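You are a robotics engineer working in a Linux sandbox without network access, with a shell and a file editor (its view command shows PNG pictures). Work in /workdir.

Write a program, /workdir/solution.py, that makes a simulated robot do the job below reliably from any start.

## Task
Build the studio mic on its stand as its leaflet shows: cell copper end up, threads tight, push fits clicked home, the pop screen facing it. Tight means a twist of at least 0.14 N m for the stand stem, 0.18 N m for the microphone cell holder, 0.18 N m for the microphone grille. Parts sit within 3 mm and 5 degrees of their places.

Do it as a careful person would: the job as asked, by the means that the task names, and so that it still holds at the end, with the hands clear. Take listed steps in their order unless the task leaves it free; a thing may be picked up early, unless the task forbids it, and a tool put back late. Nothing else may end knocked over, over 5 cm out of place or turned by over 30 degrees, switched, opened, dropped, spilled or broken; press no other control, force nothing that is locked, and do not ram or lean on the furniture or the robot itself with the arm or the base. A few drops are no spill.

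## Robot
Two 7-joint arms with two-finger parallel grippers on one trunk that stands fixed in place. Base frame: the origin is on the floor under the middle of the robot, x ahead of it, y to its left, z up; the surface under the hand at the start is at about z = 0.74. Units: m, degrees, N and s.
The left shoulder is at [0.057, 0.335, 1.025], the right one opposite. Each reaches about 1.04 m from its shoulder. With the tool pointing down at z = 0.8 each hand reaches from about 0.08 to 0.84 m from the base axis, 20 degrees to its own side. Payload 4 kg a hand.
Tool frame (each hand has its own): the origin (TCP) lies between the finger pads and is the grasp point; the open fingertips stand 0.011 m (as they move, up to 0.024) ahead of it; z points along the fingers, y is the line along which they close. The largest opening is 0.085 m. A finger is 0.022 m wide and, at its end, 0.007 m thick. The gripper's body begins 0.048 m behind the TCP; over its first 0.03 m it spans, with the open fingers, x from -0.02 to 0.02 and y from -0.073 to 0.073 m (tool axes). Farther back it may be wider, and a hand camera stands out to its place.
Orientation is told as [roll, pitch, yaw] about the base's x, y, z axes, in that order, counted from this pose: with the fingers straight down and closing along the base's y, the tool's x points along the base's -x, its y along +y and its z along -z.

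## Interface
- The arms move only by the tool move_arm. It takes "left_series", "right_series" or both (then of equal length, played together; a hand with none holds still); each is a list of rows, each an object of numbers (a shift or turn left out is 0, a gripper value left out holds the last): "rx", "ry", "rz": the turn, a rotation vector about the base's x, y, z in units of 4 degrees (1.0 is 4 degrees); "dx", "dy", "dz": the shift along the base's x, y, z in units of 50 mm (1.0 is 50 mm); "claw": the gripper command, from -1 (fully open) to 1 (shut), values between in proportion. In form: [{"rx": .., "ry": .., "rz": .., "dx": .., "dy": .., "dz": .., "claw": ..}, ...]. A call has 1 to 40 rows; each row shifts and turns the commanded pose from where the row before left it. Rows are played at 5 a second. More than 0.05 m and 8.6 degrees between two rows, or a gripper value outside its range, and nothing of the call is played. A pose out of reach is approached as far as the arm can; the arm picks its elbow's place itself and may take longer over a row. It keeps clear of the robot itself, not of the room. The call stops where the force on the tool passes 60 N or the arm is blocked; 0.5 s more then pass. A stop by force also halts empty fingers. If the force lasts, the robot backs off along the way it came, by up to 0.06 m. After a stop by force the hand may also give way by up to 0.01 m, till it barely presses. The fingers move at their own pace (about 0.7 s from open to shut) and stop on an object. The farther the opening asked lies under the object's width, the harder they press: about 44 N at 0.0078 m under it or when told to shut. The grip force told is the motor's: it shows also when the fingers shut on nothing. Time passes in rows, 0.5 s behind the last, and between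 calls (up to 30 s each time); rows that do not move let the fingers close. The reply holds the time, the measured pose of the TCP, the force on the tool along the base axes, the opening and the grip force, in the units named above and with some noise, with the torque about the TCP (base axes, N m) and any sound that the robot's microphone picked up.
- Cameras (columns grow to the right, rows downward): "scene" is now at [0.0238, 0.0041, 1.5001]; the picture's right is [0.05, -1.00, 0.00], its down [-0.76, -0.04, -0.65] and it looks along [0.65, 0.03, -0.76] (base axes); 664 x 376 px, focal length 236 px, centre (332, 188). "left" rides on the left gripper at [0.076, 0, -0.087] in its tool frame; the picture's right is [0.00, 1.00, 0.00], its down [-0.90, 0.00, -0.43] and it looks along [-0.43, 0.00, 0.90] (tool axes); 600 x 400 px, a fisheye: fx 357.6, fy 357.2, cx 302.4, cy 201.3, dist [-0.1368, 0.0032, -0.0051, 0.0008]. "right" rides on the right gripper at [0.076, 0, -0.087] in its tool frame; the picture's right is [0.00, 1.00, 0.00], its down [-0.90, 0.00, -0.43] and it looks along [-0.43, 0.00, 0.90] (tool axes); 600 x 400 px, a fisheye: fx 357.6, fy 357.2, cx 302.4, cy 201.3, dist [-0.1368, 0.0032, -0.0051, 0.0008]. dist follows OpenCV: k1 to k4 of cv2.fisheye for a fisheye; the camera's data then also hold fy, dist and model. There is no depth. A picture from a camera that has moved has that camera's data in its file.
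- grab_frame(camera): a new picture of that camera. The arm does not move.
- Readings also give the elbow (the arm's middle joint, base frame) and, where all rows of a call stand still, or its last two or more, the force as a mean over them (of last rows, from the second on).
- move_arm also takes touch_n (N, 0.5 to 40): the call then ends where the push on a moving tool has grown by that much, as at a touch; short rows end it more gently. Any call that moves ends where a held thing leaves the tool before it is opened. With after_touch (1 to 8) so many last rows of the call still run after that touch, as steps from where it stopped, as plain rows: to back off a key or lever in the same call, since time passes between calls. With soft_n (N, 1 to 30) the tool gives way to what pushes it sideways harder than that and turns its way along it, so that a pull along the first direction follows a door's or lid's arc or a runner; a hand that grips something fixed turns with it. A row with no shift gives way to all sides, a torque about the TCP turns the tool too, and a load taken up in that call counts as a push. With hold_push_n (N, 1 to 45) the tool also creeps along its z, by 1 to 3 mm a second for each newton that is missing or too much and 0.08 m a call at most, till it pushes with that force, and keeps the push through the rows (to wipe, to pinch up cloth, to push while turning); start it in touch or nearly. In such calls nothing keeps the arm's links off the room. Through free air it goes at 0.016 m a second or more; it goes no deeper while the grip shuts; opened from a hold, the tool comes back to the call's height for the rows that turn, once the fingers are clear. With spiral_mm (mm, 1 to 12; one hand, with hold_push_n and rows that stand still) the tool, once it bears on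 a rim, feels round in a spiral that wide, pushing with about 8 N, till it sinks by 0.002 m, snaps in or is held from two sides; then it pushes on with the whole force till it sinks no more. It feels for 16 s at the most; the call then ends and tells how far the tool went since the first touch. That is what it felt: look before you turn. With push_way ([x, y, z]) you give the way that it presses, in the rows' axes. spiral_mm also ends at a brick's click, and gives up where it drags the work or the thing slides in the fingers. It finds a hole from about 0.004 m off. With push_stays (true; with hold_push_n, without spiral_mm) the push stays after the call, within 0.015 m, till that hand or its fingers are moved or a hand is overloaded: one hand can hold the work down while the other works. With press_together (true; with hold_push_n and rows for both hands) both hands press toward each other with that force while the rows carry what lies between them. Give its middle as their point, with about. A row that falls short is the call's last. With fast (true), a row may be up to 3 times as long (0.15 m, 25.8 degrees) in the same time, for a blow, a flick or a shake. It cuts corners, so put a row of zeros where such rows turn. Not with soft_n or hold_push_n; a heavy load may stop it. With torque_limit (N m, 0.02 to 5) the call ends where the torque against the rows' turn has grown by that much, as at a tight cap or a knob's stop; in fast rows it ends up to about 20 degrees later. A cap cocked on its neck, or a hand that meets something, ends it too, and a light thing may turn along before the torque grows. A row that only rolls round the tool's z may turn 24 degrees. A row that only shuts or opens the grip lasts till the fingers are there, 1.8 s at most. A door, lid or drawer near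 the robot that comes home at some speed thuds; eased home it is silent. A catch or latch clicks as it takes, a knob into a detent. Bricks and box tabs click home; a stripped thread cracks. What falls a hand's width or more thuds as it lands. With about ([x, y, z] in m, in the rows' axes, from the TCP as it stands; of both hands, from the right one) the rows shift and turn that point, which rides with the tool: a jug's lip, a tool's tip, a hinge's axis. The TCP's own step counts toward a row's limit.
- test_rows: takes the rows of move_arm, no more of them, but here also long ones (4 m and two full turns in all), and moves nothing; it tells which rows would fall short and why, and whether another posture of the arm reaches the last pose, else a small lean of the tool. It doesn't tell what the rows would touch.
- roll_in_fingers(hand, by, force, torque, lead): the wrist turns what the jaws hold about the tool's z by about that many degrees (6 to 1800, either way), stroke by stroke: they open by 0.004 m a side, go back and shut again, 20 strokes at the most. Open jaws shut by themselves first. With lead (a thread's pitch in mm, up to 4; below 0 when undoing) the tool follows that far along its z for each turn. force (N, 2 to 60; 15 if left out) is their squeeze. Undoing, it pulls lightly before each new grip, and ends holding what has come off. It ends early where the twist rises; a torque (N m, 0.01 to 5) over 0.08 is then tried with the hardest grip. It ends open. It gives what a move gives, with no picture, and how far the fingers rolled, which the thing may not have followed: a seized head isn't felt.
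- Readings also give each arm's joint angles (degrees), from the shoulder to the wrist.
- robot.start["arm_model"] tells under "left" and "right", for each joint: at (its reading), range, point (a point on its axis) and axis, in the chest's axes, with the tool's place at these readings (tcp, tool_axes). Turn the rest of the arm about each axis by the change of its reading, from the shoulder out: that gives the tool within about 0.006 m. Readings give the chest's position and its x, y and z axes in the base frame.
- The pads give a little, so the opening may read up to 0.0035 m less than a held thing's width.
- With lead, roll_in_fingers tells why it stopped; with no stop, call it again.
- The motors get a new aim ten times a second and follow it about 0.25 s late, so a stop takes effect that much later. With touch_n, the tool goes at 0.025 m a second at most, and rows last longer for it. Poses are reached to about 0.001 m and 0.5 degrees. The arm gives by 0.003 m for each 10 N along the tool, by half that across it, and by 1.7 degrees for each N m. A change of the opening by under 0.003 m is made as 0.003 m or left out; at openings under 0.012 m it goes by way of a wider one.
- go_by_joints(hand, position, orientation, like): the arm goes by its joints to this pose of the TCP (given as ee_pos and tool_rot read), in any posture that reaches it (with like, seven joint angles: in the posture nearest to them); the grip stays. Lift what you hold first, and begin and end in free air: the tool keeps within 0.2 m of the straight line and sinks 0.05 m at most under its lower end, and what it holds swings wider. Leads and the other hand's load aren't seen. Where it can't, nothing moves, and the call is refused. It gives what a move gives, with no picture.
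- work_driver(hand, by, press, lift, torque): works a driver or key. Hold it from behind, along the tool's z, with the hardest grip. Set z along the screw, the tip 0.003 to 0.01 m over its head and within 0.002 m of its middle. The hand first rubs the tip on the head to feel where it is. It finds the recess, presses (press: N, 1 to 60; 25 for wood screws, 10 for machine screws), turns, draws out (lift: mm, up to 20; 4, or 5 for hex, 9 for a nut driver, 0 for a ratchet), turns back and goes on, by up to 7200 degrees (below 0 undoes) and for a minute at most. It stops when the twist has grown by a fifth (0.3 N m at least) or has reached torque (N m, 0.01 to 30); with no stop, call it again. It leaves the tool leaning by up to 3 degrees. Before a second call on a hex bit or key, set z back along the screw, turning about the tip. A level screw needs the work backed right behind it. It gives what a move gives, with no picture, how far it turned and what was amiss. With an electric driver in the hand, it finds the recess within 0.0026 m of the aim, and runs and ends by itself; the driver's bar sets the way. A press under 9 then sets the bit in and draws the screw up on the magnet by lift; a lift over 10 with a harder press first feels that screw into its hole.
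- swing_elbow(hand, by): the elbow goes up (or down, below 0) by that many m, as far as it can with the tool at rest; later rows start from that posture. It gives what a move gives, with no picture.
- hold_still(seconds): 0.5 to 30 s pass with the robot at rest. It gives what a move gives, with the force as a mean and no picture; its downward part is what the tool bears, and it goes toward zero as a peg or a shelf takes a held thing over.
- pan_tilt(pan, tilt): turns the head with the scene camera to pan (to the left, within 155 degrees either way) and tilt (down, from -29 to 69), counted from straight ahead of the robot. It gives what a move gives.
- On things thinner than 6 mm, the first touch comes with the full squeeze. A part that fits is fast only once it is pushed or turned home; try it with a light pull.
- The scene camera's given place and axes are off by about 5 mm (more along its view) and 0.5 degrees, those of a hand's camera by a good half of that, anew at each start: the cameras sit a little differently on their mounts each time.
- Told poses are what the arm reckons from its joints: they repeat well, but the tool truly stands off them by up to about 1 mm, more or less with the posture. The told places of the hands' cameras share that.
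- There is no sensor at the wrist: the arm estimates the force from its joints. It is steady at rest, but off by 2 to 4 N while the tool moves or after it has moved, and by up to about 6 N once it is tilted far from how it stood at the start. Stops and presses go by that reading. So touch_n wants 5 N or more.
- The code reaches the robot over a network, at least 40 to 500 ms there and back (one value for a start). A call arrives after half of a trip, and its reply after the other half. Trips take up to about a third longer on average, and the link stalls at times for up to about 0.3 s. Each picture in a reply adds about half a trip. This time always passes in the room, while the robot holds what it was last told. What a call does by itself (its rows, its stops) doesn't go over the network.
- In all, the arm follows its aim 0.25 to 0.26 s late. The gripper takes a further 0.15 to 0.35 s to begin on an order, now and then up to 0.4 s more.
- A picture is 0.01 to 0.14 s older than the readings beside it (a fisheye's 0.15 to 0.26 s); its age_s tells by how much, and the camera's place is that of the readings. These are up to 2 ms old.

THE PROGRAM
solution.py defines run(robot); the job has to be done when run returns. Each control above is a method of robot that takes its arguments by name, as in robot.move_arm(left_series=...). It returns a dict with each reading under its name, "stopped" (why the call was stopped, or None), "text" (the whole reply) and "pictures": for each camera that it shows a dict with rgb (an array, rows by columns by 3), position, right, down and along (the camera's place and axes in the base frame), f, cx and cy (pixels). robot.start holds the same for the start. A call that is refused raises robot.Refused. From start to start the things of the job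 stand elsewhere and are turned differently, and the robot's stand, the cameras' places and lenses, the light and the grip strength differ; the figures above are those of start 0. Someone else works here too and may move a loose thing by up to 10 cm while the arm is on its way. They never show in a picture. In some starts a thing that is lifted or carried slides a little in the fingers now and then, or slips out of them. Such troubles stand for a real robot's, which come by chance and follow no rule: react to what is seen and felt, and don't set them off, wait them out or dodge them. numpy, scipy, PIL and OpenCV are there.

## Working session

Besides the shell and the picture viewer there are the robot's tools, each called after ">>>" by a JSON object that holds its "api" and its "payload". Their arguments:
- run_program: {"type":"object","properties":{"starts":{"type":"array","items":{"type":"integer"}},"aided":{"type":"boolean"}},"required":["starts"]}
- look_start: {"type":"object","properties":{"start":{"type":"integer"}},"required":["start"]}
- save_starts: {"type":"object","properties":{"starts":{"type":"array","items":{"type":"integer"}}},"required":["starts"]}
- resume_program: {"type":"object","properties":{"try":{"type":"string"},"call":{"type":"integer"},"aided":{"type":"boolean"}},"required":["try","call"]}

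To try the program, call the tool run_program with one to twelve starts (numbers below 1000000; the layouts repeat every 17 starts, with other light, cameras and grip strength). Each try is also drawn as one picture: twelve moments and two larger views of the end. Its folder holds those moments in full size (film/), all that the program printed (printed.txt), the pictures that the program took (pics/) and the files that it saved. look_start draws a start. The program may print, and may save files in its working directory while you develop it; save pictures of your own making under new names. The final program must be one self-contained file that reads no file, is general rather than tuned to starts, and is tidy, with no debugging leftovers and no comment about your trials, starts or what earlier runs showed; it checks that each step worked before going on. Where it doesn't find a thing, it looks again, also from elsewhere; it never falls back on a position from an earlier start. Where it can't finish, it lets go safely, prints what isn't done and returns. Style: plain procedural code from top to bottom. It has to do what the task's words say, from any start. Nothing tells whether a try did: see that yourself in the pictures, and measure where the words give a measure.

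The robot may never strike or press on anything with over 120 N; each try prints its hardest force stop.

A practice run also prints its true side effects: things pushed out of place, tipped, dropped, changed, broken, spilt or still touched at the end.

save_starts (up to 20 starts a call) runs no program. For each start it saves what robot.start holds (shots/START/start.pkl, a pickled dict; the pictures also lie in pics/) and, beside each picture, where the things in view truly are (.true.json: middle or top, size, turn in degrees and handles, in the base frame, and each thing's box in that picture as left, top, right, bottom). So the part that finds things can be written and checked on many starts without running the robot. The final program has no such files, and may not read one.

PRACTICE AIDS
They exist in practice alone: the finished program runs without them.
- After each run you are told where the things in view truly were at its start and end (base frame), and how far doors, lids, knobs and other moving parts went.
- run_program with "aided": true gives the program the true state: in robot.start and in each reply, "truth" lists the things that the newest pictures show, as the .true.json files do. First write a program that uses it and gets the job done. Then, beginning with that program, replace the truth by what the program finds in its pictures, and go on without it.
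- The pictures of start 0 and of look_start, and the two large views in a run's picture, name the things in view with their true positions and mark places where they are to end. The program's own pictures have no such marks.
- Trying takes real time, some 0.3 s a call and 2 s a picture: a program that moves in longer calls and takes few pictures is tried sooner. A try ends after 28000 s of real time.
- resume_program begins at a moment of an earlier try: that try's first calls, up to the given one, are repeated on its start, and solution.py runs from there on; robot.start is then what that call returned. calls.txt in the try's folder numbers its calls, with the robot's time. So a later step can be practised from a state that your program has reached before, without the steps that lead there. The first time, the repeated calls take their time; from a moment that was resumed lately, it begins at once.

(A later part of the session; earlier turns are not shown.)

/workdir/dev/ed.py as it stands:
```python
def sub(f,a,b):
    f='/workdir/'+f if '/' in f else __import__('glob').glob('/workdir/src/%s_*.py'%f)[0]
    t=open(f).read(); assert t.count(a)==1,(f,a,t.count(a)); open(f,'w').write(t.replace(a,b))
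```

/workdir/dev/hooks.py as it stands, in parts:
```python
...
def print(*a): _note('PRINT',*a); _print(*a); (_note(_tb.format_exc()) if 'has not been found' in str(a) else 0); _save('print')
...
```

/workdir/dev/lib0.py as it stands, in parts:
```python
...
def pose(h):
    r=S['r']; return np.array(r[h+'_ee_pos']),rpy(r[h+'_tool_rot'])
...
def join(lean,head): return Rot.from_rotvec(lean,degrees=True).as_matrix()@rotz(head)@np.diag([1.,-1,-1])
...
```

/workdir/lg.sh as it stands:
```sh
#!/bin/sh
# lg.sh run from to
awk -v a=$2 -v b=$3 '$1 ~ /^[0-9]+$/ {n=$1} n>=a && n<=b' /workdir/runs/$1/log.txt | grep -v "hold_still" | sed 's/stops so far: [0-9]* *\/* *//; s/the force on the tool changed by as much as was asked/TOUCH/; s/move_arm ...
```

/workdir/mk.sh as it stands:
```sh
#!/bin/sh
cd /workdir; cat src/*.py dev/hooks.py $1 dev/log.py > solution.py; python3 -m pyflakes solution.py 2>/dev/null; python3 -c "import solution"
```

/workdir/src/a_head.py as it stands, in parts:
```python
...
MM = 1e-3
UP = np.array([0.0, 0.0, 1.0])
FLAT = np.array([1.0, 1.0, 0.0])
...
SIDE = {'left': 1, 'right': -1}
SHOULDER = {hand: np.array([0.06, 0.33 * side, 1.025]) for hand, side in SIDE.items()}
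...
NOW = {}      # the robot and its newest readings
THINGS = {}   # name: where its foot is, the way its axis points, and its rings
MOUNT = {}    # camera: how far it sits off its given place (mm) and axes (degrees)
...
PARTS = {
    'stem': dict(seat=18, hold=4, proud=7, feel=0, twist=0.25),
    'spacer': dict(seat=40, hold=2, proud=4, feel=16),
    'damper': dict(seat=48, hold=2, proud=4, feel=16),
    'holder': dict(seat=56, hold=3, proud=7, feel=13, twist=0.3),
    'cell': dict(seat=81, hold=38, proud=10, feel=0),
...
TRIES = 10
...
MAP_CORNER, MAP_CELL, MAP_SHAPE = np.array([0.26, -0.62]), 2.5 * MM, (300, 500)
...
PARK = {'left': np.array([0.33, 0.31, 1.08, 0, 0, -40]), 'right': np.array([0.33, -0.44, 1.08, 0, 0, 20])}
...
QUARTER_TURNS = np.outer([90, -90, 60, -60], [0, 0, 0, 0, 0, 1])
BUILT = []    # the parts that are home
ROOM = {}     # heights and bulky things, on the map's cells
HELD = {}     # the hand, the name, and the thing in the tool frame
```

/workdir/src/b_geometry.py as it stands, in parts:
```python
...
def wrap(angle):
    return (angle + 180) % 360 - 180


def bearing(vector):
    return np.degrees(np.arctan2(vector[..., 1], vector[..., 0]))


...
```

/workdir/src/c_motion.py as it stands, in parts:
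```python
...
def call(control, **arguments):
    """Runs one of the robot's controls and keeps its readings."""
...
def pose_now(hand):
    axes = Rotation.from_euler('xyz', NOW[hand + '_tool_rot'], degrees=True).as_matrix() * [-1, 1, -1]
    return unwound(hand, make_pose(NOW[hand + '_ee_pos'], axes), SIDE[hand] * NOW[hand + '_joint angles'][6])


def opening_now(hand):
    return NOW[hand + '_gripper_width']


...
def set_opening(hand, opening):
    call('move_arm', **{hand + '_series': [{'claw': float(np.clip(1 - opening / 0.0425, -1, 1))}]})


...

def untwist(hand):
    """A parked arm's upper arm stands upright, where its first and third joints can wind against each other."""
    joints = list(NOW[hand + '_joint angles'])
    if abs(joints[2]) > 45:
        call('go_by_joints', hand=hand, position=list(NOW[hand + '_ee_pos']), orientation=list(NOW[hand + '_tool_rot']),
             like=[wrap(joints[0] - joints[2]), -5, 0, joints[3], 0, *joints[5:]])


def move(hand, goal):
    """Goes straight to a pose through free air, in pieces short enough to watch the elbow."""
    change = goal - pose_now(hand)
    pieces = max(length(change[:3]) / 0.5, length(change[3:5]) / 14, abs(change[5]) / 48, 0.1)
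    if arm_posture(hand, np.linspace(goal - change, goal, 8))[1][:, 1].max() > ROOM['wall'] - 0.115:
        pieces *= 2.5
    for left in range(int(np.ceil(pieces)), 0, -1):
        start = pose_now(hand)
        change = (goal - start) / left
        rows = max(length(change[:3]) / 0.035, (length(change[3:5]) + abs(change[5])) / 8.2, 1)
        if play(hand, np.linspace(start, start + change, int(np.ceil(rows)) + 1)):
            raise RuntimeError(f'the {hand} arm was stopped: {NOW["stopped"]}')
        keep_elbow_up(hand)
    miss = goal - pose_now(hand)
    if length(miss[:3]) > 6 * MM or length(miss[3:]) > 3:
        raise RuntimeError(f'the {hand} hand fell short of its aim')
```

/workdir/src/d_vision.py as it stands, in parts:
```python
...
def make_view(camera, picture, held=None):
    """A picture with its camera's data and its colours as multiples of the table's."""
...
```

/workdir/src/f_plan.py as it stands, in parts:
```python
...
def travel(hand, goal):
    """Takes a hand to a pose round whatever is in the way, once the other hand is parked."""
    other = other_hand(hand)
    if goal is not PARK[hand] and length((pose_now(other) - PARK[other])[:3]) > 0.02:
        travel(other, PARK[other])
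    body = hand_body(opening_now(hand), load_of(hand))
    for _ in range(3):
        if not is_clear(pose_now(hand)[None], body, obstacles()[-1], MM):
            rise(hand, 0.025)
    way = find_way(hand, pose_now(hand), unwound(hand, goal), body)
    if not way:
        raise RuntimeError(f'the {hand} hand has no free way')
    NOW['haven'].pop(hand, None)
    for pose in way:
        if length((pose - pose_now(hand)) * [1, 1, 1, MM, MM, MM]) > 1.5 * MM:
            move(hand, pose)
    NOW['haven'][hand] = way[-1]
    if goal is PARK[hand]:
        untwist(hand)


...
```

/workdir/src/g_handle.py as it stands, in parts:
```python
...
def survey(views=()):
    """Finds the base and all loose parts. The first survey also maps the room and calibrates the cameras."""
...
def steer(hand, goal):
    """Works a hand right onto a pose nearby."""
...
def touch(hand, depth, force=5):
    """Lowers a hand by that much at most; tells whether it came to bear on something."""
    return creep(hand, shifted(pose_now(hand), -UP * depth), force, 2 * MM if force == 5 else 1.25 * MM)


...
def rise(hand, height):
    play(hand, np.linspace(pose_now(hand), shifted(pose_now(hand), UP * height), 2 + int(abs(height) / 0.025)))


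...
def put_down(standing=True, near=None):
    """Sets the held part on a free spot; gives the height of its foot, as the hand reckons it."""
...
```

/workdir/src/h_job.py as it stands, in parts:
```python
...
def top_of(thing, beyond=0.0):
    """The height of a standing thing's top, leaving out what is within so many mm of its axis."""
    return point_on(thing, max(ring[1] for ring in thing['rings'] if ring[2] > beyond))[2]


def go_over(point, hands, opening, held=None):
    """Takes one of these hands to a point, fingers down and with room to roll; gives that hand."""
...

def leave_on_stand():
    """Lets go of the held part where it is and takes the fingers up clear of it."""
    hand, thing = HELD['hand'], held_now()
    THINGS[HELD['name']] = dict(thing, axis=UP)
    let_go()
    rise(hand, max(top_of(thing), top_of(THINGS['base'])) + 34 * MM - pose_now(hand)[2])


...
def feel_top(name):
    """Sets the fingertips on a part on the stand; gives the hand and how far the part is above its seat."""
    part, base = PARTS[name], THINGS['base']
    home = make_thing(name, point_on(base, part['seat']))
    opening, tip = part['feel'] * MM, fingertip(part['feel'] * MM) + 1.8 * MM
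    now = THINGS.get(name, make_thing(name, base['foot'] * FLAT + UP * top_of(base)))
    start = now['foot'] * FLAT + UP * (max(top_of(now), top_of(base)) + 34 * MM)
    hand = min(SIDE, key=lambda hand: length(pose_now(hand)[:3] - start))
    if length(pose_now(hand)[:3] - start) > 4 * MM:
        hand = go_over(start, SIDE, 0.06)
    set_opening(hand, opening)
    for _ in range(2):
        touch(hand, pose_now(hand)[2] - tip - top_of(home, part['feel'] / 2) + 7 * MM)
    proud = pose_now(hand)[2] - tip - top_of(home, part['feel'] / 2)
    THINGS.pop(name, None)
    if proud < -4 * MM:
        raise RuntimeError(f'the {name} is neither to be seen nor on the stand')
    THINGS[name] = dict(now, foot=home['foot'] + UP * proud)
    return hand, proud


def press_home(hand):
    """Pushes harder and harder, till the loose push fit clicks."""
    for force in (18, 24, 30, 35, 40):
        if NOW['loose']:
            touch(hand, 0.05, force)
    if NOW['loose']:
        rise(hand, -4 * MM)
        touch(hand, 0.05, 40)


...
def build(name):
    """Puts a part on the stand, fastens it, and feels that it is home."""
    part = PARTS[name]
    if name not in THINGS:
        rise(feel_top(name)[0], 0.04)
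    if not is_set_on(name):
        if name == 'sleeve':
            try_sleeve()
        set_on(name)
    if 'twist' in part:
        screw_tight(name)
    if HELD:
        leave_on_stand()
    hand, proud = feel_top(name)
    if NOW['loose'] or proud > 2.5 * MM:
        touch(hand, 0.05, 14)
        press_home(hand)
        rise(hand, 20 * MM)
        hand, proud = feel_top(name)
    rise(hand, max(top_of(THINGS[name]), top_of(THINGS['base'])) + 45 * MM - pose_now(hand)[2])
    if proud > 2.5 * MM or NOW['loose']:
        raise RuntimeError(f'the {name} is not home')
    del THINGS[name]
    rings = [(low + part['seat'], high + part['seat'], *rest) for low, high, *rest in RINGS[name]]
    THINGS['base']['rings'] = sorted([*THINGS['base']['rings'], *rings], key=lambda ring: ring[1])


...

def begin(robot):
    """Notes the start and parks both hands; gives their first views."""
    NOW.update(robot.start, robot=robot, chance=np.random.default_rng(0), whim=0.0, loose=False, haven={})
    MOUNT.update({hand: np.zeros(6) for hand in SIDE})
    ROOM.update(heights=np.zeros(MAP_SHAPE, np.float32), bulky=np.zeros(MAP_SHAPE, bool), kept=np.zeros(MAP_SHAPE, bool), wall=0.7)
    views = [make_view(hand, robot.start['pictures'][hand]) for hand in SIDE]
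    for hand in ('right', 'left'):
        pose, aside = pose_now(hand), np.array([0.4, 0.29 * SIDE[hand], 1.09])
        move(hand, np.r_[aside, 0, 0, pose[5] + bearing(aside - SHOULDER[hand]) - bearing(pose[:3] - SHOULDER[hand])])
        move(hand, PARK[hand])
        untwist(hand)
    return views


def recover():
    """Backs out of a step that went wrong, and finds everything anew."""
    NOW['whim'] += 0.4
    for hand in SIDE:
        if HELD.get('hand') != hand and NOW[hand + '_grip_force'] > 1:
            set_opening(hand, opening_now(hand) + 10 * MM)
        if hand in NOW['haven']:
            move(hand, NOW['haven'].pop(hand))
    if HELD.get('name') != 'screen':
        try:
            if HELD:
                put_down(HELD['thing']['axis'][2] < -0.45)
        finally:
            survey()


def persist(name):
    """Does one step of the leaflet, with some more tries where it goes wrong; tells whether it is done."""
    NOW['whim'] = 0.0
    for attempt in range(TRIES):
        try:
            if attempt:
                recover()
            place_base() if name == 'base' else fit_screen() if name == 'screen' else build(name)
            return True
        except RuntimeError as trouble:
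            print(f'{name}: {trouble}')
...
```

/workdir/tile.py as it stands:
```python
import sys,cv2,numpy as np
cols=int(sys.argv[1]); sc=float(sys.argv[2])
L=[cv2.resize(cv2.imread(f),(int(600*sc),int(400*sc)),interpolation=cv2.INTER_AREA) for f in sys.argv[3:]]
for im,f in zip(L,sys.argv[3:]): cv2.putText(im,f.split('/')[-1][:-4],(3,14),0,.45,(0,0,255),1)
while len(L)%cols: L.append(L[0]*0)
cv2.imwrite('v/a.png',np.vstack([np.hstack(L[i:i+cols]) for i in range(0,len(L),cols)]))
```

>>> {"api": "resume_program", "payload": {"try": "039_start53", "call": 665, "aided": true}}

```text
start 53: the program ran to its end; ended at 1380 s after 5 calls; force stops 0; side effects: mc band is still touched; picture: runs/042_start53/film.png
truly, at the start (base frame, m): microphone stand base middle [0.624, 0.016, 0.755], turned -90.0 degrees; brass spacer middle [0.461, -0.047, 0.744], turned -5.0 degrees; orange rubber damper middle [0.511, 0.143, 0.744], turned -3.0 degrees; copper-topped cell middle [0.432, 0.187, 0.765], turned -107.0 degrees; red trim ring middle [0.623, 0.148, 0.744], turned 6.0 degrees; yellow foam liner middle [0.624, -0.13, 0.754], turned 5.0 degrees; stand stem middle [0.413, -0.232, 0.753], turned -98.0 degrees; microphone cell holder middle [0.522, 0.007, 0.761], turned -90.0 degrees; blue microphone sleeve middle [0.532, -0.225, 0.761], turned -164.0 degrees; microphone preamplifier middle [0.606, 0.274, 0.759], turned 96.0 degrees; microphone capsule middle [0.675, -0.118, 0.751], turned -68.0 degrees; microphone grille middle [0.654, -0.228, 0.763], turned 65.0 degrees; pop screen middle [0.702, 0.25, 0.855], turned -84.0 degrees; brass thumb nut middle [0.595, -0.463, 0.895], turned -90.0 degrees
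truly, at the end (base frame, m): microphone stand base middle [0.604, 0.018, 0.755], turned -88.0 degrees; red trim ring middle [0.604, 0.017, 0.891], turned -3.0 degrees; yellow foam liner middle [0.624, -0.13, 0.754], turned 5.0 degrees; stand stem middle [0.604, 0.018, 0.782], turned 79.0 degrees; microphone cell holder middle [0.604, 0.017, 0.826], turned 28.0 degrees; blue microphone sleeve middle [0.604, 0.017, 0.847], turned 93.0 degrees; microphone preamplifier middle [0.604, 0.017, 0.893], turned 137.0 degrees; microphone capsule middle [0.604, 0.017, 0.916], turned -55.0 degrees; microphone grille middle [0.654, -0.228, 0.763], turned 65.0 degrees; pop screen middle [0.702, 0.25, 0.855], turned -84.0 degrees; microphone leaflet middle [0.852, -0.026, 0.873], turned -91.0 degrees; peg board middle [0.705, 0.225, 0.754], turned -84.0 degrees; brass thumb nut middle [0.595, -0.463, 0.895], turned -90.0 degrees; valve guard middle [0.595, -0.56, 0.881], turned -90.0 degrees; valve middle [0.595, -0.51, 0.828], turned -90.0 degrees; valve middle [0.595, -0.56, 0.828], turned -90.0 degrees
5 [0.6,-0.4,194.0] -0.3 0.0367 [1.0,0.0,167.0] 0 219.0
25 [0.9,-0.4,177.0] 16.5 0.0376 [0.0,0.0,151.0] 1 220.0
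```

```bash
cd /workdir && PYTHONPATH=dev python3 - <<'E'
from ed import sub
import re
src=open('src/c_motion.py').read()
old=src[src.index('def untwist'):src.index('def move(')]
sub('c',old,'''def go_untwisted(hand, pose):
    """Goes by the joints to a pose near the shoulder, where the first and third joint may have wound against each other."""
    call('go_by_joints', hand=hand, position=pose[:3].tolist(), orientation=[0, 0, float(wrap(pose[5] - 180))],
         like=[0, 0, 0, 100, 0, 80, float(NOW[hand + '_joint angles'][6])])
    if NOW['stopped']:
        raise RuntimeError(f'the {hand} arm was stopped: {NOW["stopped"]}')


''')
sub('f','''    if goal is PARK[hand]:
        untwist(hand)
''','''    if goal is PARK[hand] and abs(NOW[hand + '_joint angles'][2]) > 50:
        go_untwisted(hand, goal)
''')
src=open('src/h_job.py').read()
sub('h',src[src.index('def begin('):],'''def begin(robot):
    NOW.update(robot.start, robot=robot, chance=np.random.default_rng(0), whim=0.0, loose=False, haven={})
    MOUNT.update({hand: np.zeros(6) for hand in SIDE})
    ROOM.update(heights=np.zeros(MAP_SHAPE, np.float32), bulky=np.zeros(MAP_SHAPE, bool),
                kept=np.zeros(MAP_SHAPE, bool), wall=0.7)
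    NOW['first views'] = [make_view(hand, robot.start['pictures'][hand]) for hand in SIDE]


def look_round():
    """Parks both hands and makes the first survey."""
    for hand in ('right', 'left'):
        aside = np.array([0.4, 0.29 * SIDE[hand], 1.09])
        roll = np.clip(SIDE[hand] * NOW[hand + '_joint angles'][6], -160, 160)
        go_untwisted(hand, np.r_[aside, 0, 0, bearing(aside - SHOULDER[hand]) - roll])
        move(hand, PARK[hand])
    survey(NOW['first views'])


def recover():
    """Backs out of a step that went wrong, and finds everything anew."""
    NOW['whim'] += 0.4
    for hand in SIDE:
        if HELD.get('hand') != hand and NOW[hand + '_grip_force'] > 1:
            set_opening(hand, opening_now(hand) + 10 * MM)
        if hand in NOW['haven']:
            move(hand, NOW['haven'].pop(hand))
    if THINGS and HELD.get('name') != 'screen':
        try:
            if HELD:
                put_down(HELD['thing']['axis'][2] < -0.45)
        finally:
            survey()


def persist(name):
    """Does one step, with some more tries where it goes wrong; tells whether it is done."""
    step = {'survey': look_round, 'base': place_base, 'screen': fit_screen}.get(name, lambda: build(name))
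    NOW['whim'] = 0.0
    for attempt in range(TRIES):
        try:
            if attempt:
                recover()
            step()
            return True
        except RuntimeError as trouble:
            print(f'{name}: {trouble}')
        except KeyError as missing:
            print(f'{name}: the {missing} has not been found')
    return False


def run(robot):
    begin(robot)
    try:
        for name in ['survey', 'base', *PARTS]:
            if not persist(name):
                recover()
                break
            BUILT.extend({name} & PARTS.keys())
        for hand in SIDE:
            travel(hand, PARK[hand])
    except RuntimeError as trouble:
        print(trouble)
    missing = [name for name in PARTS if name not in BUILT]
    print('not fitted: ' + ', '.join(missing) if missing else 'the microphone is built')
''')
sub('h','''    start = now['foot'] * FLAT + UP *''','''    start = base['foot'] * FLAT + UP *''')
sub('h',"+ 7 * MM)\n    proud","+ 8.5 * MM)\n    proud")
sub('h',"if proud < -4 * MM","if proud < -5.6 * MM")
sub('h',"        hand = go_over(start, SIDE, 0.06)\n","        hand = go_over(start, SIDE, 0.06)\n        steer(hand, np.r_[start, 0, 0, pose_now(hand)[5]])\n")
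sub('h',"for force in (18, 24,","for force in (14, 18, 24,")
sub('h','''    if NOW['loose'] or proud > 2.5 * MM:
        touch(hand, 0.05, 14)
        press_home(hand)
        rise(hand, 20 * MM)
        hand, proud = feel_top(name)
    rise(hand, max(top_of(THINGS[name]), top_of(THINGS['base'])) + 45 * MM - pose_now(hand)[2])
''','''    for force in (25, 30, 35):
        if NOW['loose']:
            press_home(hand)
        elif proud > 2.5 * MM:
            touch(hand, proud + 0.015, 7 if name == 'liner' else force)
        else:
            break
        rise_over(hand, THINGS[name])
        if force > 25:
            roll = SIDE[hand] * NOW[hand + '_joint angles'][6]
            travel(hand, pose_now(hand) + np.sign(roll) * QUARTER_TURNS[0])
        hand, proud = feel_top(name)
    rise_over(hand, THINGS[name], 45 * MM)
''')
sub('h','''def leave_on_stand():''','''def rise_over(hand, thing, gap=34 * MM):
    """Lifts a hand clear of the stand and of a part on it."""
    rise(hand, max(top_of(thing), top_of(THINGS['base'])) + gap - pose_now(hand)[2])


def leave_on_stand():''')
sub('h',"    rise(hand, max(top_of(thing), top_of(THINGS['base'])) + 34 * MM - pose_now(hand)[2])\n","    rise_over(hand, thing)\n")
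E
cat > rs.sh <<'E'
#!/bin/sh
# rs.sh run step : builds a solution that goes on from the saved state
cd /workdir; f=$(ls runs/$1/state_$2*.pkl | head -1); echo $f
cat > /tmp/resume.py <<F

_ps,_done=persist,['survey']
def begin(robot):
    for a,b in zip((THINGS,MOUNT,ROOM,HELD,BUILT,NOW),_pk.load(open('/workdir/$f','rb'))): a.extend(b) if a is BUILT else a.update(b)
    NOW.update(robot.start,robot=robot); _done.extend(BUILT+['base']*bool(BUILT))
    if 'print' in '$f': recover()
def persist(n): return n in _done or _ps(n)
F
./mk.sh /tmp/resume.py
E
./mk.sh
```

```text
(no output)
```

>>> {"api": "run_program", "payload": {"starts": [52,55,57,58], "aided": true}}

```text
start 52: the program ran to its end; ended at 1677 s after 774 calls; force stops 0; side effects: none; picture: runs/043_start52/film.png
truly, at the start (base frame, m): microphone stand base middle [0.696, 0.018, 0.755], turned -175.0 degrees; brass spacer middle [0.508, 0.121, 0.744], turned 94.0 degrees; orange rubber damper middle [0.499, -0.036, 0.744], turned 42.0 degrees; copper-topped cell middle [0.445, 0.071, 0.765], turned 93.0 degrees; red trim ring middle [0.575, 0.335, 0.744], turned -94.0 degrees; yellow foam liner middle [0.472, 0.203, 0.754], turned -74.0 degrees; stand stem middle [0.71, -0.096, 0.753], turned 138.0 degrees; microphone cell holder middle [0.699, -0.174, 0.761], turned -176.0 degrees; blue microphone sleeve middle [0.44, -0.144, 0.761], turned 70.0 degrees; microphone preamplifier middle [0.674, 0.251, 0.759], turned 159.0 degrees; microphone capsule middle [0.584, 0.012, 0.751], turned 110.0 degrees; microphone grille middle [0.38, 0.013, 0.763], turned -143.0 degrees; pop screen middle [0.594, 0.216, 0.855], turned -86.0 degrees; peg board middle [0.596, 0.191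, 0.754], turned -86.0 degrees; brass thumb nut middle [0.595, -0.463, 0.895], turned -90.0 degrees
truly, at the end (base frame, m): microphone stand base middle [0.62, -0.006, 0.755], turned -168.0 degrees; red trim ring middle [0.62, -0.006, 0.89], turned -132.0 degrees; stand stem middle [0.62, -0.006, 0.782], turned -77.0 degrees; microphone cell holder middle [0.62, -0.006, 0.826], turned 15.0 degrees; blue microphone sleeve middle [0.62, -0.006, 0.847], turned -45.0 degrees; microphone preamplifier middle [0.62, -0.006, 0.893], turned 94.0 degrees; microphone grille middle [0.62, -0.006, 0.918], turned 164.0 degrees; pop screen middle [0.61, 0.039, 0.861], turned 12.0 degrees; brass thumb nut middle [0.595, -0.463, 0.895], turned -90.0 degrees; valve guard middle [0.595, -0.56, 0.881], turned -90.0 degrees; valve middle [0.595, -0.51, 0.828], turned -90.0 degrees; valve middle [0.595, -0.56, 0.828], turned -90.0 degrees; brass thumb nut middle [0.595, -0.657, 0.895], turned -90.0 degrees; valve middle [0.595, -0.61, 0.828], turned -90.0 degrees; valve amplifier volume knob middle [0.55, -0.648, 0.767], turned to 0.0 degrees (shut -135.0, open 135.0); peg board middle [0.595, 0.191, 0.754], turned -85.0 degrees
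truly, parts that move: valve amplifier volume knob turns from -135 (shut) to 135 (open) degrees: 0 at the start, 0 to 0 on the way, 0 at the end
damper: it slipped out of the fingers
the preamp sinks 4.6 mm into the sleeve
the microphone is built

start 55: the program ran to its end; ended at 1842 s after 752 calls; force stops 0; side effects: none; picture: runs/043_start55/film.png
truly, at the start (base frame, m): microphone stand base middle [0.637, 0.02, 0.755], turned -90.0 degrees; brass spacer middle [0.508, 0.235, 0.744], turned -144.0 degrees; orange rubber damper middle [0.537, -0.155, 0.744], turned -88.0 degrees; copper-topped cell middle [0.442, -0.011, 0.765], turned -128.0 degrees; red trim ring middle [0.679, 0.294, 0.744], turned -179.0 degrees; yellow foam liner middle [0.366, -0.115, 0.754], turned -102.0 degrees; stand stem middle [0.726, -0.088, 0.753], turned -154.0 degrees; microphone cell holder middle [0.409, 0.075, 0.761], turned -103.0 degrees; blue microphone sleeve middle [0.495, 0.13, 0.761], turned -28.0 degrees; microphone preamplifier middle [0.499, 0.028, 0.759], turned 126.0 degrees; microphone capsule middle [0.489, -0.089, 0.751], turned 103.0 degrees; microphone grille middle [0.617, -0.119, 0.763], turned 21.0 degrees; pop screen middle [0.649, 0.203, 0.855], turned -98.0 degrees; brass thumb nut middle [0.595, -0.463, 0.895], turned -90.0 degrees; valve middle [0.595, -0.51, 0.828], turned -90.0 degrees; orange tray middle [0.677, -0.35, 0.754], turned -90.0 degrees
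truly, at the end (base frame, m): microphone stand base middle [0.614, 0.001, 0.755], turned -90.0 degrees; red trim ring middle [0.614, 0.001, 0.89], turned 129.0 degrees; stand stem middle [0.614, 0.001, 0.782], turned 130.0 degrees; microphone cell holder middle [0.614, 0.001, 0.826], turned 80.0 degrees; blue microphone sleeve middle [0.614, 0.001, 0.847], turned -116.0 degrees; microphone preamplifier middle [0.614, 0.001, 0.893], turned 119.0 degrees; microphone grille middle [0.614, 0.001, 0.918], turned 8.0 degrees; pop screen middle [0.568, 0.001, 0.861], turned -89.0 degrees; brass thumb nut middle [0.595, -0.463, 0.895], turned -90.0 degrees; valve guard middle [0.595, -0.56, 0.881], turned -90.0 degrees; valve middle [0.595, -0.51, 0.828], turned -90.0 degrees; valve middle [0.595, -0.56, 0.828], turned -90.0 degrees; brass thumb nut middle [0.595, -0.657, 0.895], turned -90.0 degrees; valve middle [0.595, -0.61, 0.828], turned -90.0 degrees; valve amplifier volume knob middle [0.55, -0.648, 0.767], turned to 0.0 degrees (shut -135.0, open 135.0); valve amplifier middle [0.627, -0.56, 0.82], turned -90.0 degrees
truly, parts that move: valve amplifier volume knob turns from -135 (shut) to 135 (open) degrees: 0 at the start, 0 to 0 on the way, 0 at the end
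holder: it slipped out of the fingers
the preamp sinks 4.9 mm into the sleeve
the microphone is built

start 57: the program ran to its end; ended at 1776 s after 870 calls; force stops 0; side effects: none; picture: runs/043_start57/film.png
truly, at the start (base frame, m): microphone stand base middle [0.651, 0.081, 0.755], turned -88.0 degrees; brass spacer middle [0.578, -0.049, 0.744], turned 173.0 degrees; orange rubber damper middle [0.437, -0.028, 0.744], turned 148.0 degrees; copper-topped cell middle [0.599, 0.355, 0.765], turned 125.0 degrees; red trim ring middle [0.688, 0.385, 0.744], turned -141.0 degrees; yellow foam liner middle [0.699, -0.05, 0.754], turned -35.0 degrees; stand stem middle [0.706, -0.134, 0.753], turned 128.0 degrees; microphone cell holder middle [0.613, 0.232, 0.761], turned -87.0 degrees; blue microphone sleeve middle [0.538, 0.153, 0.761], turned -16.0 degrees; microphone preamplifier middle [0.538, 0.329, 0.759], turned 10.0 degrees; microphone capsule middle [0.434, -0.148, 0.751], turned 122.0 degrees; microphone grille middle [0.594, -0.201, 0.763], turned -6.0 degrees; pop screen middle [0.703, 0.251, 0.855], turned -84.0 degrees; brass thumb nut middle [0.595, -0.413, 0.895], turned -90.0 degrees; orange tray middle [0.677, -0.3, 0.754], turned -90.0 degrees
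truly, at the end (base frame, m): microphone stand base middle [0.587, 0.05, 0.755], turned -93.0 degrees; brass spacer middle [0.588, 0.049, 0.784], turned 139.0 degrees; orange rubber damper middle [0.588, 0.049, 0.792], turned 157.0 degrees; red trim ring middle [0.588, 0.05, 0.89], turned 152.0 degrees; stand stem middle [0.587, 0.05, 0.782], turned -36.0 degrees; microphone cell holder middle [0.587, 0.05, 0.826], turned 54.0 degrees; blue microphone sleeve middle [0.587, 0.05, 0.847], turned -114.0 degrees; microphone preamplifier middle [0.587, 0.05, 0.893], turned -53.0 degrees; microphone grille middle [0.587, 0.05, 0.918], turned 7.0 degrees; pop screen middle [0.542, 0.052, 0.861], turned 88.0 degrees; brass thumb nut middle [0.595, -0.413, 0.895], turned -90.0 degrees; valve guard middle [0.595, -0.51, 0.881], turned -90.0 degrees; brass thumb nut middle [0.595, -0.607, 0.895], turned -90.0 degrees; valve middle [0.595, -0.46, 0.828], turned -90.0 degrees; valve middle [0.595, -0.51, 0.828], turned -90.0 degrees; valve middle [0.595, -0.56, 0.828], turned -90.0 degrees
the preamp sinks 5.6 mm into the sleeve
the preamp sinks 4.9 mm into the sleeve
ring: it slipped out of the fingers
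the microphone is built

start 58: the program ran to its end; ended at 1922 s after 874 calls; force stops 0; side effects: none; picture: runs/043_start58/film.png
truly, at the start (base frame, m): microphone stand base middle [0.665, 0.073, 0.755], turned -102.0 degrees; brass spacer middle [0.572, 0.381, 0.744], turned -59.0 degrees; orange rubber damper middle [0.532, 0.09, 0.744], turned -12.0 degrees; copper-topped cell middle [0.447, 0.107, 0.765], turned 83.0 degrees; red trim ring middle [0.625, 0.214, 0.744], turned 26.0 degrees; yellow foam liner middle [0.439, 0.175, 0.754], turned 10.0 degrees; stand stem middle [0.683, -0.096, 0.753], turned 29.0 degrees; microphone cell holder middle [0.58, 0.293, 0.761], turned 22.0 degrees; blue microphone sleeve middle [0.529, 0.183, 0.761], turned -57.0 degrees; microphone preamplifier middle [0.457, -0.017, 0.759], turned -136.0 degrees; microphone capsule middle [0.393, -0.025, 0.751], turned -143.0 degrees; microphone grille middle [0.614, -0.194, 0.763], turned 41.0 degrees; pop screen middle [0.701, 0.259, 0.855], turned -91.0 degrees; brass thumb nut middle [0.595, -0.413, 0.895], turned -90.0 degrees
truly, at the end (base frame, m): microphone stand base middle [0.611, 0.012, 0.755], turned -96.0 degrees; red trim ring middle [0.611, 0.012, 0.89], turned 128.0 degrees; stand stem middle [0.611, 0.012, 0.782], turned 97.0 degrees; microphone cell holder middle [0.611, 0.012, 0.826], turned -180.0 degrees; blue microphone sleeve middle [0.611, 0.012, 0.847], turned -105.0 degrees; microphone preamplifier middle [0.611, 0.012, 0.893], turned -116.0 degrees; microphone grille middle [0.611, 0.012, 0.918], turned -52.0 degrees; pop screen middle [0.565, 0.017, 0.861], turned 82.0 degrees; brass thumb nut middle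 [0.595, -0.413, 0.895], turned -90.0 degrees; valve guard middle [0.595, -0.51, 0.881], turned -90.0 degrees; brass thumb nut middle [0.595, -0.607, 0.895], turned -90.0 degrees; valve middle [0.595, -0.46, 0.828], turned -90.0 degrees; valve middle [0.595, -0.51, 0.828], turned -90.0 degrees; valve middle [0.595, -0.56, 0.828], turned -90.0 degrees; valve amplifier volume knob middle [0.55, -0.598, 0.767], turned to 0.0 degrees (shut -135.0, open 135.0); valve amplifier middle [0.627, -0.51, 0.82], turned -90.0 degrees
truly, parts that move: valve amplifier volume knob turns from -135 (shut) to 135 (open) degrees: 0 at the start, 0 to 0 on the way, 0 at the end
the preamp sinks 6.0 mm into the sleeve
the preamp sinks 4.5 mm into the sleeve
ring: it slipped out of the fingers
the microphone is built
```

>>> {"api": "run_program", "payload": {"starts": [59,61,63,64,65,67], "aided": true}}

```text
start 59: the program ran to its end; ended at 1495 s after 766 calls; force stops 0; side effects: none; picture: runs/044_start59/film.png
truly, at the start (base frame, m): microphone stand base middle [0.432, -0.208, 0.755], turned 107.0 degrees; brass spacer middle [0.66, 0.005, 0.744], turned 14.0 degrees; orange rubber damper middle [0.543, -0.046, 0.744], turned 75.0 degrees; copper-topped cell middle [0.536, 0.133, 0.765], turned -96.0 degrees; red trim ring middle [0.471, 0.054, 0.744], turned -137.0 degrees; yellow foam liner middle [0.717, -0.004, 0.754], turned 36.0 degrees; stand stem middle [0.751, -0.091, 0.753], turned 104.0 degrees; microphone cell holder middle [0.427, 0.19, 0.761], turned 40.0 degrees; blue microphone sleeve middle [0.62, 0.143, 0.761], turned -46.0 degrees; microphone preamplifier middle [0.575, 0.231, 0.759], turned 30.0 degrees; microphone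 capsule middle [0.62, -0.109, 0.751], turned 40.0 degrees; microphone grille middle [0.698, -0.245, 0.763], turned -143.0 degrees; pop screen middle [0.726, 0.223, 0.855], turned -80.0 degrees; brass thumb nut middle [0.645, -0.463, 0.895], turned -90.0 degrees
truly, at the end (base frame, m): microphone stand base middle [0.419, -0.189, 0.755], turned 103.0 degrees; orange rubber damper middle [0.42, -0.189, 0.792], turned 65.0 degrees; red trim ring middle [0.42, -0.188, 0.89], turned 27.0 degrees; stand stem middle [0.419, -0.189, 0.782], turned -139.0 degrees; microphone cell holder middle [0.419, -0.189, 0.826], turned 177.0 degrees; blue microphone sleeve middle [0.419, -0.189, 0.847], turned 29.0 degrees; microphone preamplifier middle [0.42, -0.188, 0.893], turned -169.0 degrees; microphone grille middle [0.42, -0.188, 0.918], turned 113.0 degrees; pop screen middle [0.464, -0.179, 0.861], turned 102.0 degrees; brass thumb nut middle [0.645, -0.463, 0.895], turned -90.0 degrees; valve guard middle [0.645, -0.56, 0.881], turned -90.0 degrees; valve middle [0.645, -0.51, 0.828], turned -90.0 degrees; valve middle [0.645, -0.56, 0.828], turned -90.0 degrees; brass thumb nut middle [0.645, -0.657, 0.895], turned -90.0 degrees; valve middle [0.645, -0.61, 0.828], turned -90.0 degrees
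the preamp sinks 4.2 mm into the sleeve
the microphone is built

start 61: the program ran to its end; ended at 1803 s after 888 calls; force stops 0; side effects: mc pop is still touched; picture: runs/044_start61/film.png
truly, at the start (base frame, m): microphone stand base middle [0.608, 0.027, 0.755], turned -95.0 degrees; brass spacer middle [0.461, 0.144, 0.744], turned -68.0 degrees; orange rubber damper middle [0.666, -0.121, 0.744], turned -103.0 degrees; copper-topped cell middle [0.534, 0.257, 0.765], turned 159.0 degrees; red trim ring middle [0.453, 0.316, 0.744], turned 145.0 degrees; yellow foam liner middle [0.642, -0.209, 0.754], turned -72.0 degrees; stand stem middle [0.49, -0.279, 0.753], turned -93.0 degrees; microphone cell holder middle [0.42, -0.069, 0.761], turned -163.0 degrees; blue microphone sleeve middle [0.769, -0.246, 0.761], turned -147.0 degrees; microphone preamplifier middle [0.618, 0.167, 0.759], turned -42.0 degrees; microphone capsule middle [0.533, -0.086, 0.751], turned 149.0 degrees; microphone grille middle [0.464, -0.161, 0.763], turned -56.0 degrees; pop screen middle [0.73, 0.156, 0.855], turned -95.0 degrees; brass thumb nut middle [0.595, -0.463, 0.895], turned -90.0 degrees; orange tray middle [0.677, -0.35, 0.754], turned -90.0 degrees
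truly, at the end (base frame, m): microphone stand base middle [0.607, 0.028, 0.755], turned -97.0 degrees; orange rubber damper middle [0.607, 0.027, 0.792], turned -96.0 degrees; red trim ring middle [0.607, 0.027, 0.89], turned -34.0 degrees; stand stem middle [0.607, 0.028, 0.782], turned -7.0 degrees; microphone cell holder middle [0.607, 0.028, 0.826], turned 17.0 degrees; blue microphone sleeve middle [0.607, 0.028, 0.847], turned -38.0 degrees; microphone preamplifier middle [0.607, 0.027, 0.893], turned -161.0 degrees; microphone grille middle [0.607, 0.027, 0.918], turned 168.0 degrees; pop screen middle [0.344, 0.297, 1.003], turned 140.0 degrees; brass thumb nut middle [0.595, -0.463, 0.895], turned -90.0 degrees; valve guard middle [0.595, -0.56, 0.881], turned -90.0 degrees; valve middle [0.595, -0.51, 0.828], turned -90.0 degrees; valve middle [0.595, -0.56, 0.828], turned -90.0 degrees; brass thumb nut middle [0.595, -0.657, 0.895], turned -90.0 degrees; valve middle [0.595, -0.61, 0.828], turned -90.0 degrees; valve amplifier volume knob middle [0.55, -0.648, 0.767], turned to 0.0 degrees (shut -135.0, open 135.0)
truly, parts that move: valve amplifier volume knob turns from -135 (shut) to 135 (open) degrees: 0 at the start, 0 to 0 on the way, 0 at the end
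the preamp sinks 5.8 mm into the sleeve
the preamp sinks 4.7 mm into the sleeve
ring: it slipped out of the fingers
screen: the left hand fell short of its aim
screen: the left hand fell short of its aim
screen: the left hand fell short of its aim
screen: the left hand fell short of its aim
not fitted: screen

start 63: the program ran to its end; ended at 1636 s after 751 calls; force stops 0; side effects: none; picture: runs/044_start63/film.png
truly, at the start (base frame, m): microphone stand base middle [0.652, -0.036, 0.755], turned -31.0 degrees; brass spacer middle [0.46, 0.083, 0.744], turned -47.0 degrees; orange rubber damper middle [0.744, -0.25, 0.744], turned -147.0 degrees; copper-topped cell middle [0.559, 0.133, 0.765], turned -160.0 degrees; red trim ring middle [0.463, 0.154, 0.744], turned 141.0 degrees; yellow foam liner middle [0.549, -0.178, 0.754], turned -169.0 degrees; stand stem middle [0.633, -0.176, 0.753], turned 175.0 degrees; microphone cell holder middle [0.627, 0.192, 0.761], turned 74.0 degrees; blue microphone sleeve middle [0.508, -0.256, 0.761], turned 115.0 degrees; microphone preamplifier middle [0.425, 0.005, 0.759], turned -142.0 degrees; microphone capsule middle [0.488, 0.016, 0.751], turned -77.0 degrees; microphone grille middle [0.428, -0.113, 0.763], turned -178.0 degrees; pop screen middle [0.709, 0.192, 0.855], turned -87.0 degrees; brass thumb nut middle [0.595, -0.463, 0.895], turned -90.0 degrees
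truly, at the end (base frame, m): microphone stand base middle [0.608, -0.004, 0.755], turned -29.0 degrees; red trim ring middle [0.608, -0.004, 0.89], turned 45.0 degrees; stand stem middle [0.608, -0.004, 0.782], turned 73.0 degrees; microphone cell holder middle [0.608, -0.004, 0.826], turned -123.0 degrees; blue microphone sleeve middle [0.608, -0.004, 0.847], turned -85.0 degrees; microphone preamplifier middle [0.608, -0.004, 0.893], turned 88.0 degrees; microphone grille middle [0.608, -0.004, 0.918], turned 111.0 degrees; pop screen middle [0.586, -0.044, 0.861], turned -32.0 degrees; brass thumb nut middle [0.595, -0.463, 0.895], turned -90.0 degrees; valve guard middle [0.595, -0.56, 0.881], turned -90.0 degrees; valve middle [0.595, -0.51, 0.828], turned -90.0 degrees; valve middle [0.595, -0.56, 0.828], turned -90.0 degrees; brass thumb nut middle [0.595, -0.657, 0.895], turned -90.0 degrees; valve middle [0.595, -0.61, 0.828], turned -90.0 degrees; valve amplifier volume knob middle [0.55, -0.648, 0.767], turned to 0.0 degrees (shut -135.0, open 135.0); valve amplifier middle [0.627, -0.56, 0.82], turned -90.0 degrees
truly, parts that move: valve amplifier volume knob turns from -135 (shut) to 135 (open) degrees: 0 at the start, 0 to 0 on the way, 0 at the end
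the preamp sinks 4.8 mm into the sleeve
ring: it slipped out of the fingers
the microphone is built

start 64: the program ran to its end; ended at 2073 s after 1012 calls; force stops 0; side effects: none; picture: runs/044_start64/film.png
truly, at the start (base frame, m): microphone stand base middle [0.618, 0.021, 0.755], turned -94.0 degrees; brass spacer middle [0.384, 0.22, 0.744], turned 0.0 degrees; orange rubber damper middle [0.591, -0.244, 0.744], turned 159.0 degrees; copper-topped cell middle [0.546, -0.076, 0.765], turned 127.0 degrees; red trim ring middle [0.76, 0.306, 0.744], turned 31.0 degrees; yellow foam liner middle [0.701, -0.145, 0.754], turned -69.0 degrees; stand stem middle [0.55, -0.135, 0.753], turned -170.0 degrees; microphone cell holder middle [0.462, -0.041, 0.761], turned -40.0 degrees; blue microphone sleeve middle [0.396, -0.181, 0.761], turned -133.0 degrees; microphone preamplifier middle [0.536, 0.214, 0.759], turned 153.0 degrees; microphone capsule middle [0.718, -0.03, 0.751], turned 156.0 degrees; microphone grille middle [0.623, -0.119, 0.763], turned -118.0 degrees; pop screen middle [0.658, 0.204, 0.855], turned -100.0 degrees; brass thumb nut middle [0.595, -0.463, 0.895], turned -90.0 degrees
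truly, at the end (base frame, m): microphone stand base middle [0.609, 0.015, 0.755], turned -95.0 degrees; red trim ring middle [0.609, 0.015, 0.89], turned -46.0 degrees; stand stem middle [0.609, 0.015, 0.782], turned 77.0 degrees; microphone cell holder middle [0.609, 0.015, 0.826], turned 128.0 degrees; blue microphone sleeve middle [0.609, 0.015, 0.847], turned 23.0 degrees; microphone preamplifier middle [0.609, 0.015, 0.893], turned 70.0 degrees; microphone grille middle [0.609, 0.015, 0.918], turned -159.0 degrees; pop screen middle [0.563, 0.019, 0.861], turned 86.0 degrees; brass thumb nut middle [0.595, -0.463, 0.895], turned -90.0 degrees; valve guard middle [0.595, -0.56, 0.881], turned -90.0 degrees; valve middle [0.595, -0.51, 0.828], turned -90.0 degrees; valve middle [0.595, -0.56, 0.828], turned -90.0 degrees; brass thumb nut middle [0.595, -0.657, 0.895], turned -90.0 degrees; valve middle [0.595, -0.61, 0.828], turned -90.0 degrees; valve amplifier volume knob middle [0.55, -0.648, 0.767], turned to 0.0 degrees (shut -135.0, open 135.0); valve amplifier middle [0.627, -0.56, 0.82], turned -90.0 degrees
truly, parts that move: valve amplifier volume knob turns from -135 (shut) to 135 (open) degrees: 0 at the start, 0 to 0 on the way, 0 at the end
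the preamp sinks 5.8 mm into the sleeve
the preamp sinks 4.4 mm into the sleeve
sleeve: the fingers did not get hold of the sleeve
the preamp sinks 4.4 mm into the sleeve
ring: it slipped out of the fingers
the microphone is built

start 65: the program ran to its end; ended at 1512 s after 750 calls; force stops 0; side effects: none; picture: runs/044_start65/film.png
truly, at the start (base frame, m): microphone stand base middle [0.637, 0.02, 0.755], turned -90.0 degrees; brass spacer middle [0.682, -0.079, 0.744], turned -43.0 degrees; orange rubber damper middle [0.526, -0.092, 0.744], turned -84.0 degrees; copper-topped cell middle [0.753, -0.028, 0.765], turned 56.0 degrees; red trim ring middle [0.733, 0.208, 0.744], turned -174.0 degrees; yellow foam liner middle [0.567, -0.289, 0.754], turned 7.0 degrees; stand stem middle [0.684, -0.159, 0.753], turned 170.0 degrees; microphone cell holder middle [0.337, 0.087, 0.761], turned 1.0 degrees; blue microphone sleeve middle [0.564, -0.183, 0.761], turned 147.0 degrees; microphone preamplifier middle [0.466, 0.104, 0.759], turned -88.0 degrees; microphone capsule middle [0.522, 0.065, 0.751], turned -3.0 degrees; microphone grille middle [0.718, -0.259, 0.763], turned 84.0 degrees; pop screen middle [0.628, 0.213, 0.855], turned -120.0 degrees; brass thumb nut middle [0.595, -0.463, 0.895], turned -90.0 degrees; peg board middle [0.616, 0.191, 0.754], turned -120.0 degrees
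truly, at the end (base frame, m): microphone stand base middle [0.616, 0.004, 0.755], turned -91.0 degrees; red trim ring middle [0.616, 0.004, 0.89], turned -83.0 degrees; stand stem middle [0.616, 0.004, 0.782], turned 0.0 degrees; microphone cell holder middle [0.616, 0.004, 0.826], turned 156.0 degrees; blue microphone sleeve middle [0.616, 0.004, 0.847], turned 88.0 degrees; microphone preamplifier middle [0.616, 0.004, 0.893], turned -113.0 degrees; microphone grille middle [0.616, 0.004, 0.918], turned 29.0 degrees; pop screen middle [0.57, 0.005, 0.861], turned 88.0 degrees; brass thumb nut middle [0.595, -0.463, 0.895], turned -90.0 degrees; valve guard middle [0.595, -0.56, 0.881], turned -90.0 degrees; valve middle [0.595, -0.51, 0.828], turned -90.0 degrees; valve middle [0.595, -0.56, 0.828], turned -90.0 degrees; brass thumb nut middle [0.595, -0.657, 0.895], turned -90.0 degrees; valve middle [0.595, -0.61, 0.828], turned -90.0 degrees; valve amplifier volume knob middle [0.55, -0.648, 0.767], turned to 0.0 degrees (shut -135.0, open 135.0); valve amplifier middle [0.627, -0.56, 0.82], turned -90.0 degrees
truly, parts that move: valve amplifier volume knob turns from -135 (shut) to 135 (open) degrees: 0 at the start, 0 to 0 on the way, 0 at the end
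stem: the fingers did not get hold of the stem
the preamp sinks 4.6 mm into the sleeve
the microphone is built

start 67: the program ran to its end; ended at 1907 s after 897 calls; force stops 0; side effects: none; picture: runs/044_start67/film.png
truly, at the start (base frame, m): microphone stand base middle [0.604, -0.014, 0.755], turned 81.0 degrees; brass spacer middle [0.608, 0.312, 0.744], turned -135.0 degrees; orange rubber damper middle [0.495, 0.0, 0.744], turned -5.0 degrees; copper-topped cell middle [0.742, -0.061, 0.765], turned 42.0 degrees; red trim ring middle [0.434, -0.034, 0.744], turned -101.0 degrees; yellow foam liner middle [0.56, 0.235, 0.754], turned -107.0 degrees; stand stem middle [0.731, -0.127, 0.753], turned -12.0 degrees; microphone cell holder middle [0.425, 0.216, 0.761], turned 175.0 degrees; blue microphone sleeve middle [0.623, 0.139, 0.761], turned -101.0 degrees; microphone preamplifier middle [0.485, 0.068, 0.759], turned -70.0 degrees; microphone capsule middle [0.564, -0.119, 0.751], turned 24.0 degrees; microphone grille middle [0.724, 0.007, 0.763], turned -16.0 degrees; pop screen middle [0.725, 0.164, 0.855], turned -101.0 degrees; brass thumb nut middle [0.595, -0.463, 0.895], turned -90.0 degrees; peg board middle [0.72, 0.14, 0.754], turned -101.0 degrees; orange tray middle [0.677, -0.35, 0.754], turned -90.0 degrees
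truly, at the end (base frame, m): microphone stand base middle [0.581, 0.036, 0.755], turned 76.0 degrees; brass spacer middle [0.581, 0.036, 0.784], turned -164.0 degrees; orange rubber damper middle [0.582, 0.036, 0.792], turned -8.0 degrees; red trim ring middle [0.581, 0.036, 0.89], turned -129.0 degrees; stand stem middle [0.581, 0.036, 0.782], turned 108.0 degrees; microphone cell holder middle [0.581, 0.036, 0.826], turned 53.0 degrees; blue microphone sleeve middle [0.581, 0.036, 0.847], turned -80.0 degrees; microphone preamplifier middle [0.581, 0.036, 0.893], turned -46.0 degrees; microphone grille middle [0.581, 0.036, 0.918], turned -23.0 degrees; pop screen middle [0.625, 0.025, 0.861], turned -103.0 degrees; brass thumb nut middle [0.595, -0.463, 0.895], turned -90.0 degrees; valve guard middle [0.595, -0.56, 0.881], turned -90.0 degrees; valve middle [0.595, -0.51, 0.828], turned -90.0 degrees; valve middle [0.595, -0.56, 0.828], turned -90.0 degrees; brass thumb nut middle [0.595, -0.657, 0.895], turned -90.0 degrees; valve middle [0.595, -0.61, 0.828], turned -90.0 degrees
the preamp sinks 5.8 mm into the sleeve
the preamp sinks 4.7 mm into the sleeve
the microphone is built
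```

```bash
cd /workdir; sed -n '/STEP screen/,$p' runs/044_start61/notes.txt | cut -c1-70 | head -5; n=$(grep -m1 "PRINT screen" runs/044_start61/notes.txt | cut -d' ' -f1); ./lg.sh 044_start61 $((n-3)) $n 260; for r in 043_start52 043_start55 043_start57 043_start58 044_start61 044_start63 044_start64; do n=$(grep -m1 "slipped" runs/$r/notes.txt | cut -d' ' -f1); echo $r; ./lg.sh $r $((n-1)) $n 250 | grep -v PRINT | sed -E 's/ q\[[^]]*\] ey[-0-9.]*//; s/ F\[.*Mz[-0-9.]*//' | cut -c1-130; done
```

```text
850 1741 STEP screen
850 1741 take screen left [-10.0, -3.0, 106.0] c2.7
858 1754  confirm disc True 0.85 ?
871 1774  confirm base True 0.81 [0.2,-0.5,-0.0] tilt0.0 yaw-97
872 1776 PRINT screen: the left hand fell short of its aim
869 1772.5 swing_elbow hand=left by=0.1 p[0.5223,0.037,0.9656] r[0.4,-9.7,82.7] q[31,40,-12,64,16,82,54] ey0.20 F[-0.5,-0.6,1.3] Mz0.15 w0.0059 | left OOR: row 1
871  grab_frame camera=left
#  confirm base True 0.81 [0.2,-0.5,-0.0] tilt0.0 yaw-97
872 1776.1 left=4 p[0.6392,0.0313,0.9778] r[2.1,-9.8,89.5] q[30,67,-8,6,16,114,62] ey0.14 F[-14.0,0.6,17.5] Mz-0.04 w0.0157
# PRINT screen: the left hand fell short of its aim
043_start52
212 493.1 right=1 p[0.4973,-0.0362,0.7653] r[-0.2,0.1,-149.5] w0.0352
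213 494.7 right=3 p[0.4975,-0.0355,0.8452] r[-0.1,0.2,-149.5] w0.0244 | stopped in row 3 (right hand): the held thing left the too
043_start55
288 717.3 right=3 p[0.4217,-0.2199,0.8452] r[0.0,0.0,-160.0] w0.0416
289 720.2 right=9 p[0.6092,-0.004,0.8676] r[0.2,0.0,-149.4] w0.0072 | stopped in row 9 (right hand): the held thing left the tool
043_start57
706 1404.0 left=25 touch_n=25 p[0.588,0.048,0.9174] r[0.0,0.8,152.2] w0.0352
707 1405.1 left=2 p[0.5883,0.0483,0.9474] r[0.1,0.4,151.7] w0.0372 | stopped in row 2 (left hand): the held thing left the tool
043_start58
695 1500.8 left=25 touch_n=25 p[0.6106,0.0117,0.918] r[-0.1,0.4,150.0] w0.0353
696 1502.0 left=2 p[0.6102,0.0115,0.9472] r[-0.3,0.0,150.0] w0.0343 | stopped in row 2 (left hand): the held thing left the tool
044_start61
711 1403.3 left=24 touch_n=25 p[0.6093,0.0264,0.9171] r[0.1,0.1,150.8] w0.0343
712 1404.5 left=2 p[0.6089,0.0262,0.9482] r[-0.1,-0.2,150.7] w0.0367 | stopped in row 2 (left hand): the held thing left the tool
044_start63
573 1234.7 left=23 touch_n=25 p[0.6085,-0.0041,0.9161] r[-0.1,0.4,148.9] w0.0349
574 1235.9 left=2 p[0.6081,-0.0033,0.948] r[-0.3,0.1,148.9] w0.0367 | stopped in row 2 (left hand): the held thing left the tool
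044_start64
837 1675.9 left=24 touch_n=25 p[0.6096,0.0127,0.9174] r[0.0,0.7,150.0] w0.0353
838 1677.2 left=2 p[0.6099,0.0141,0.949] r[0.2,0.2,150.2] w0.0376 | stopped in row 2 (left hand): the held thing left the tool
```

```bash
cd /workdir && python3 tile.py 3 0.62 runs/044_start61/c0871.png $(for r in 044_start59 044_start63 044_start67 043_start52 043_start57; do ls runs/$r/c*.png | tail -1; done)
```

```text
(no output)
```

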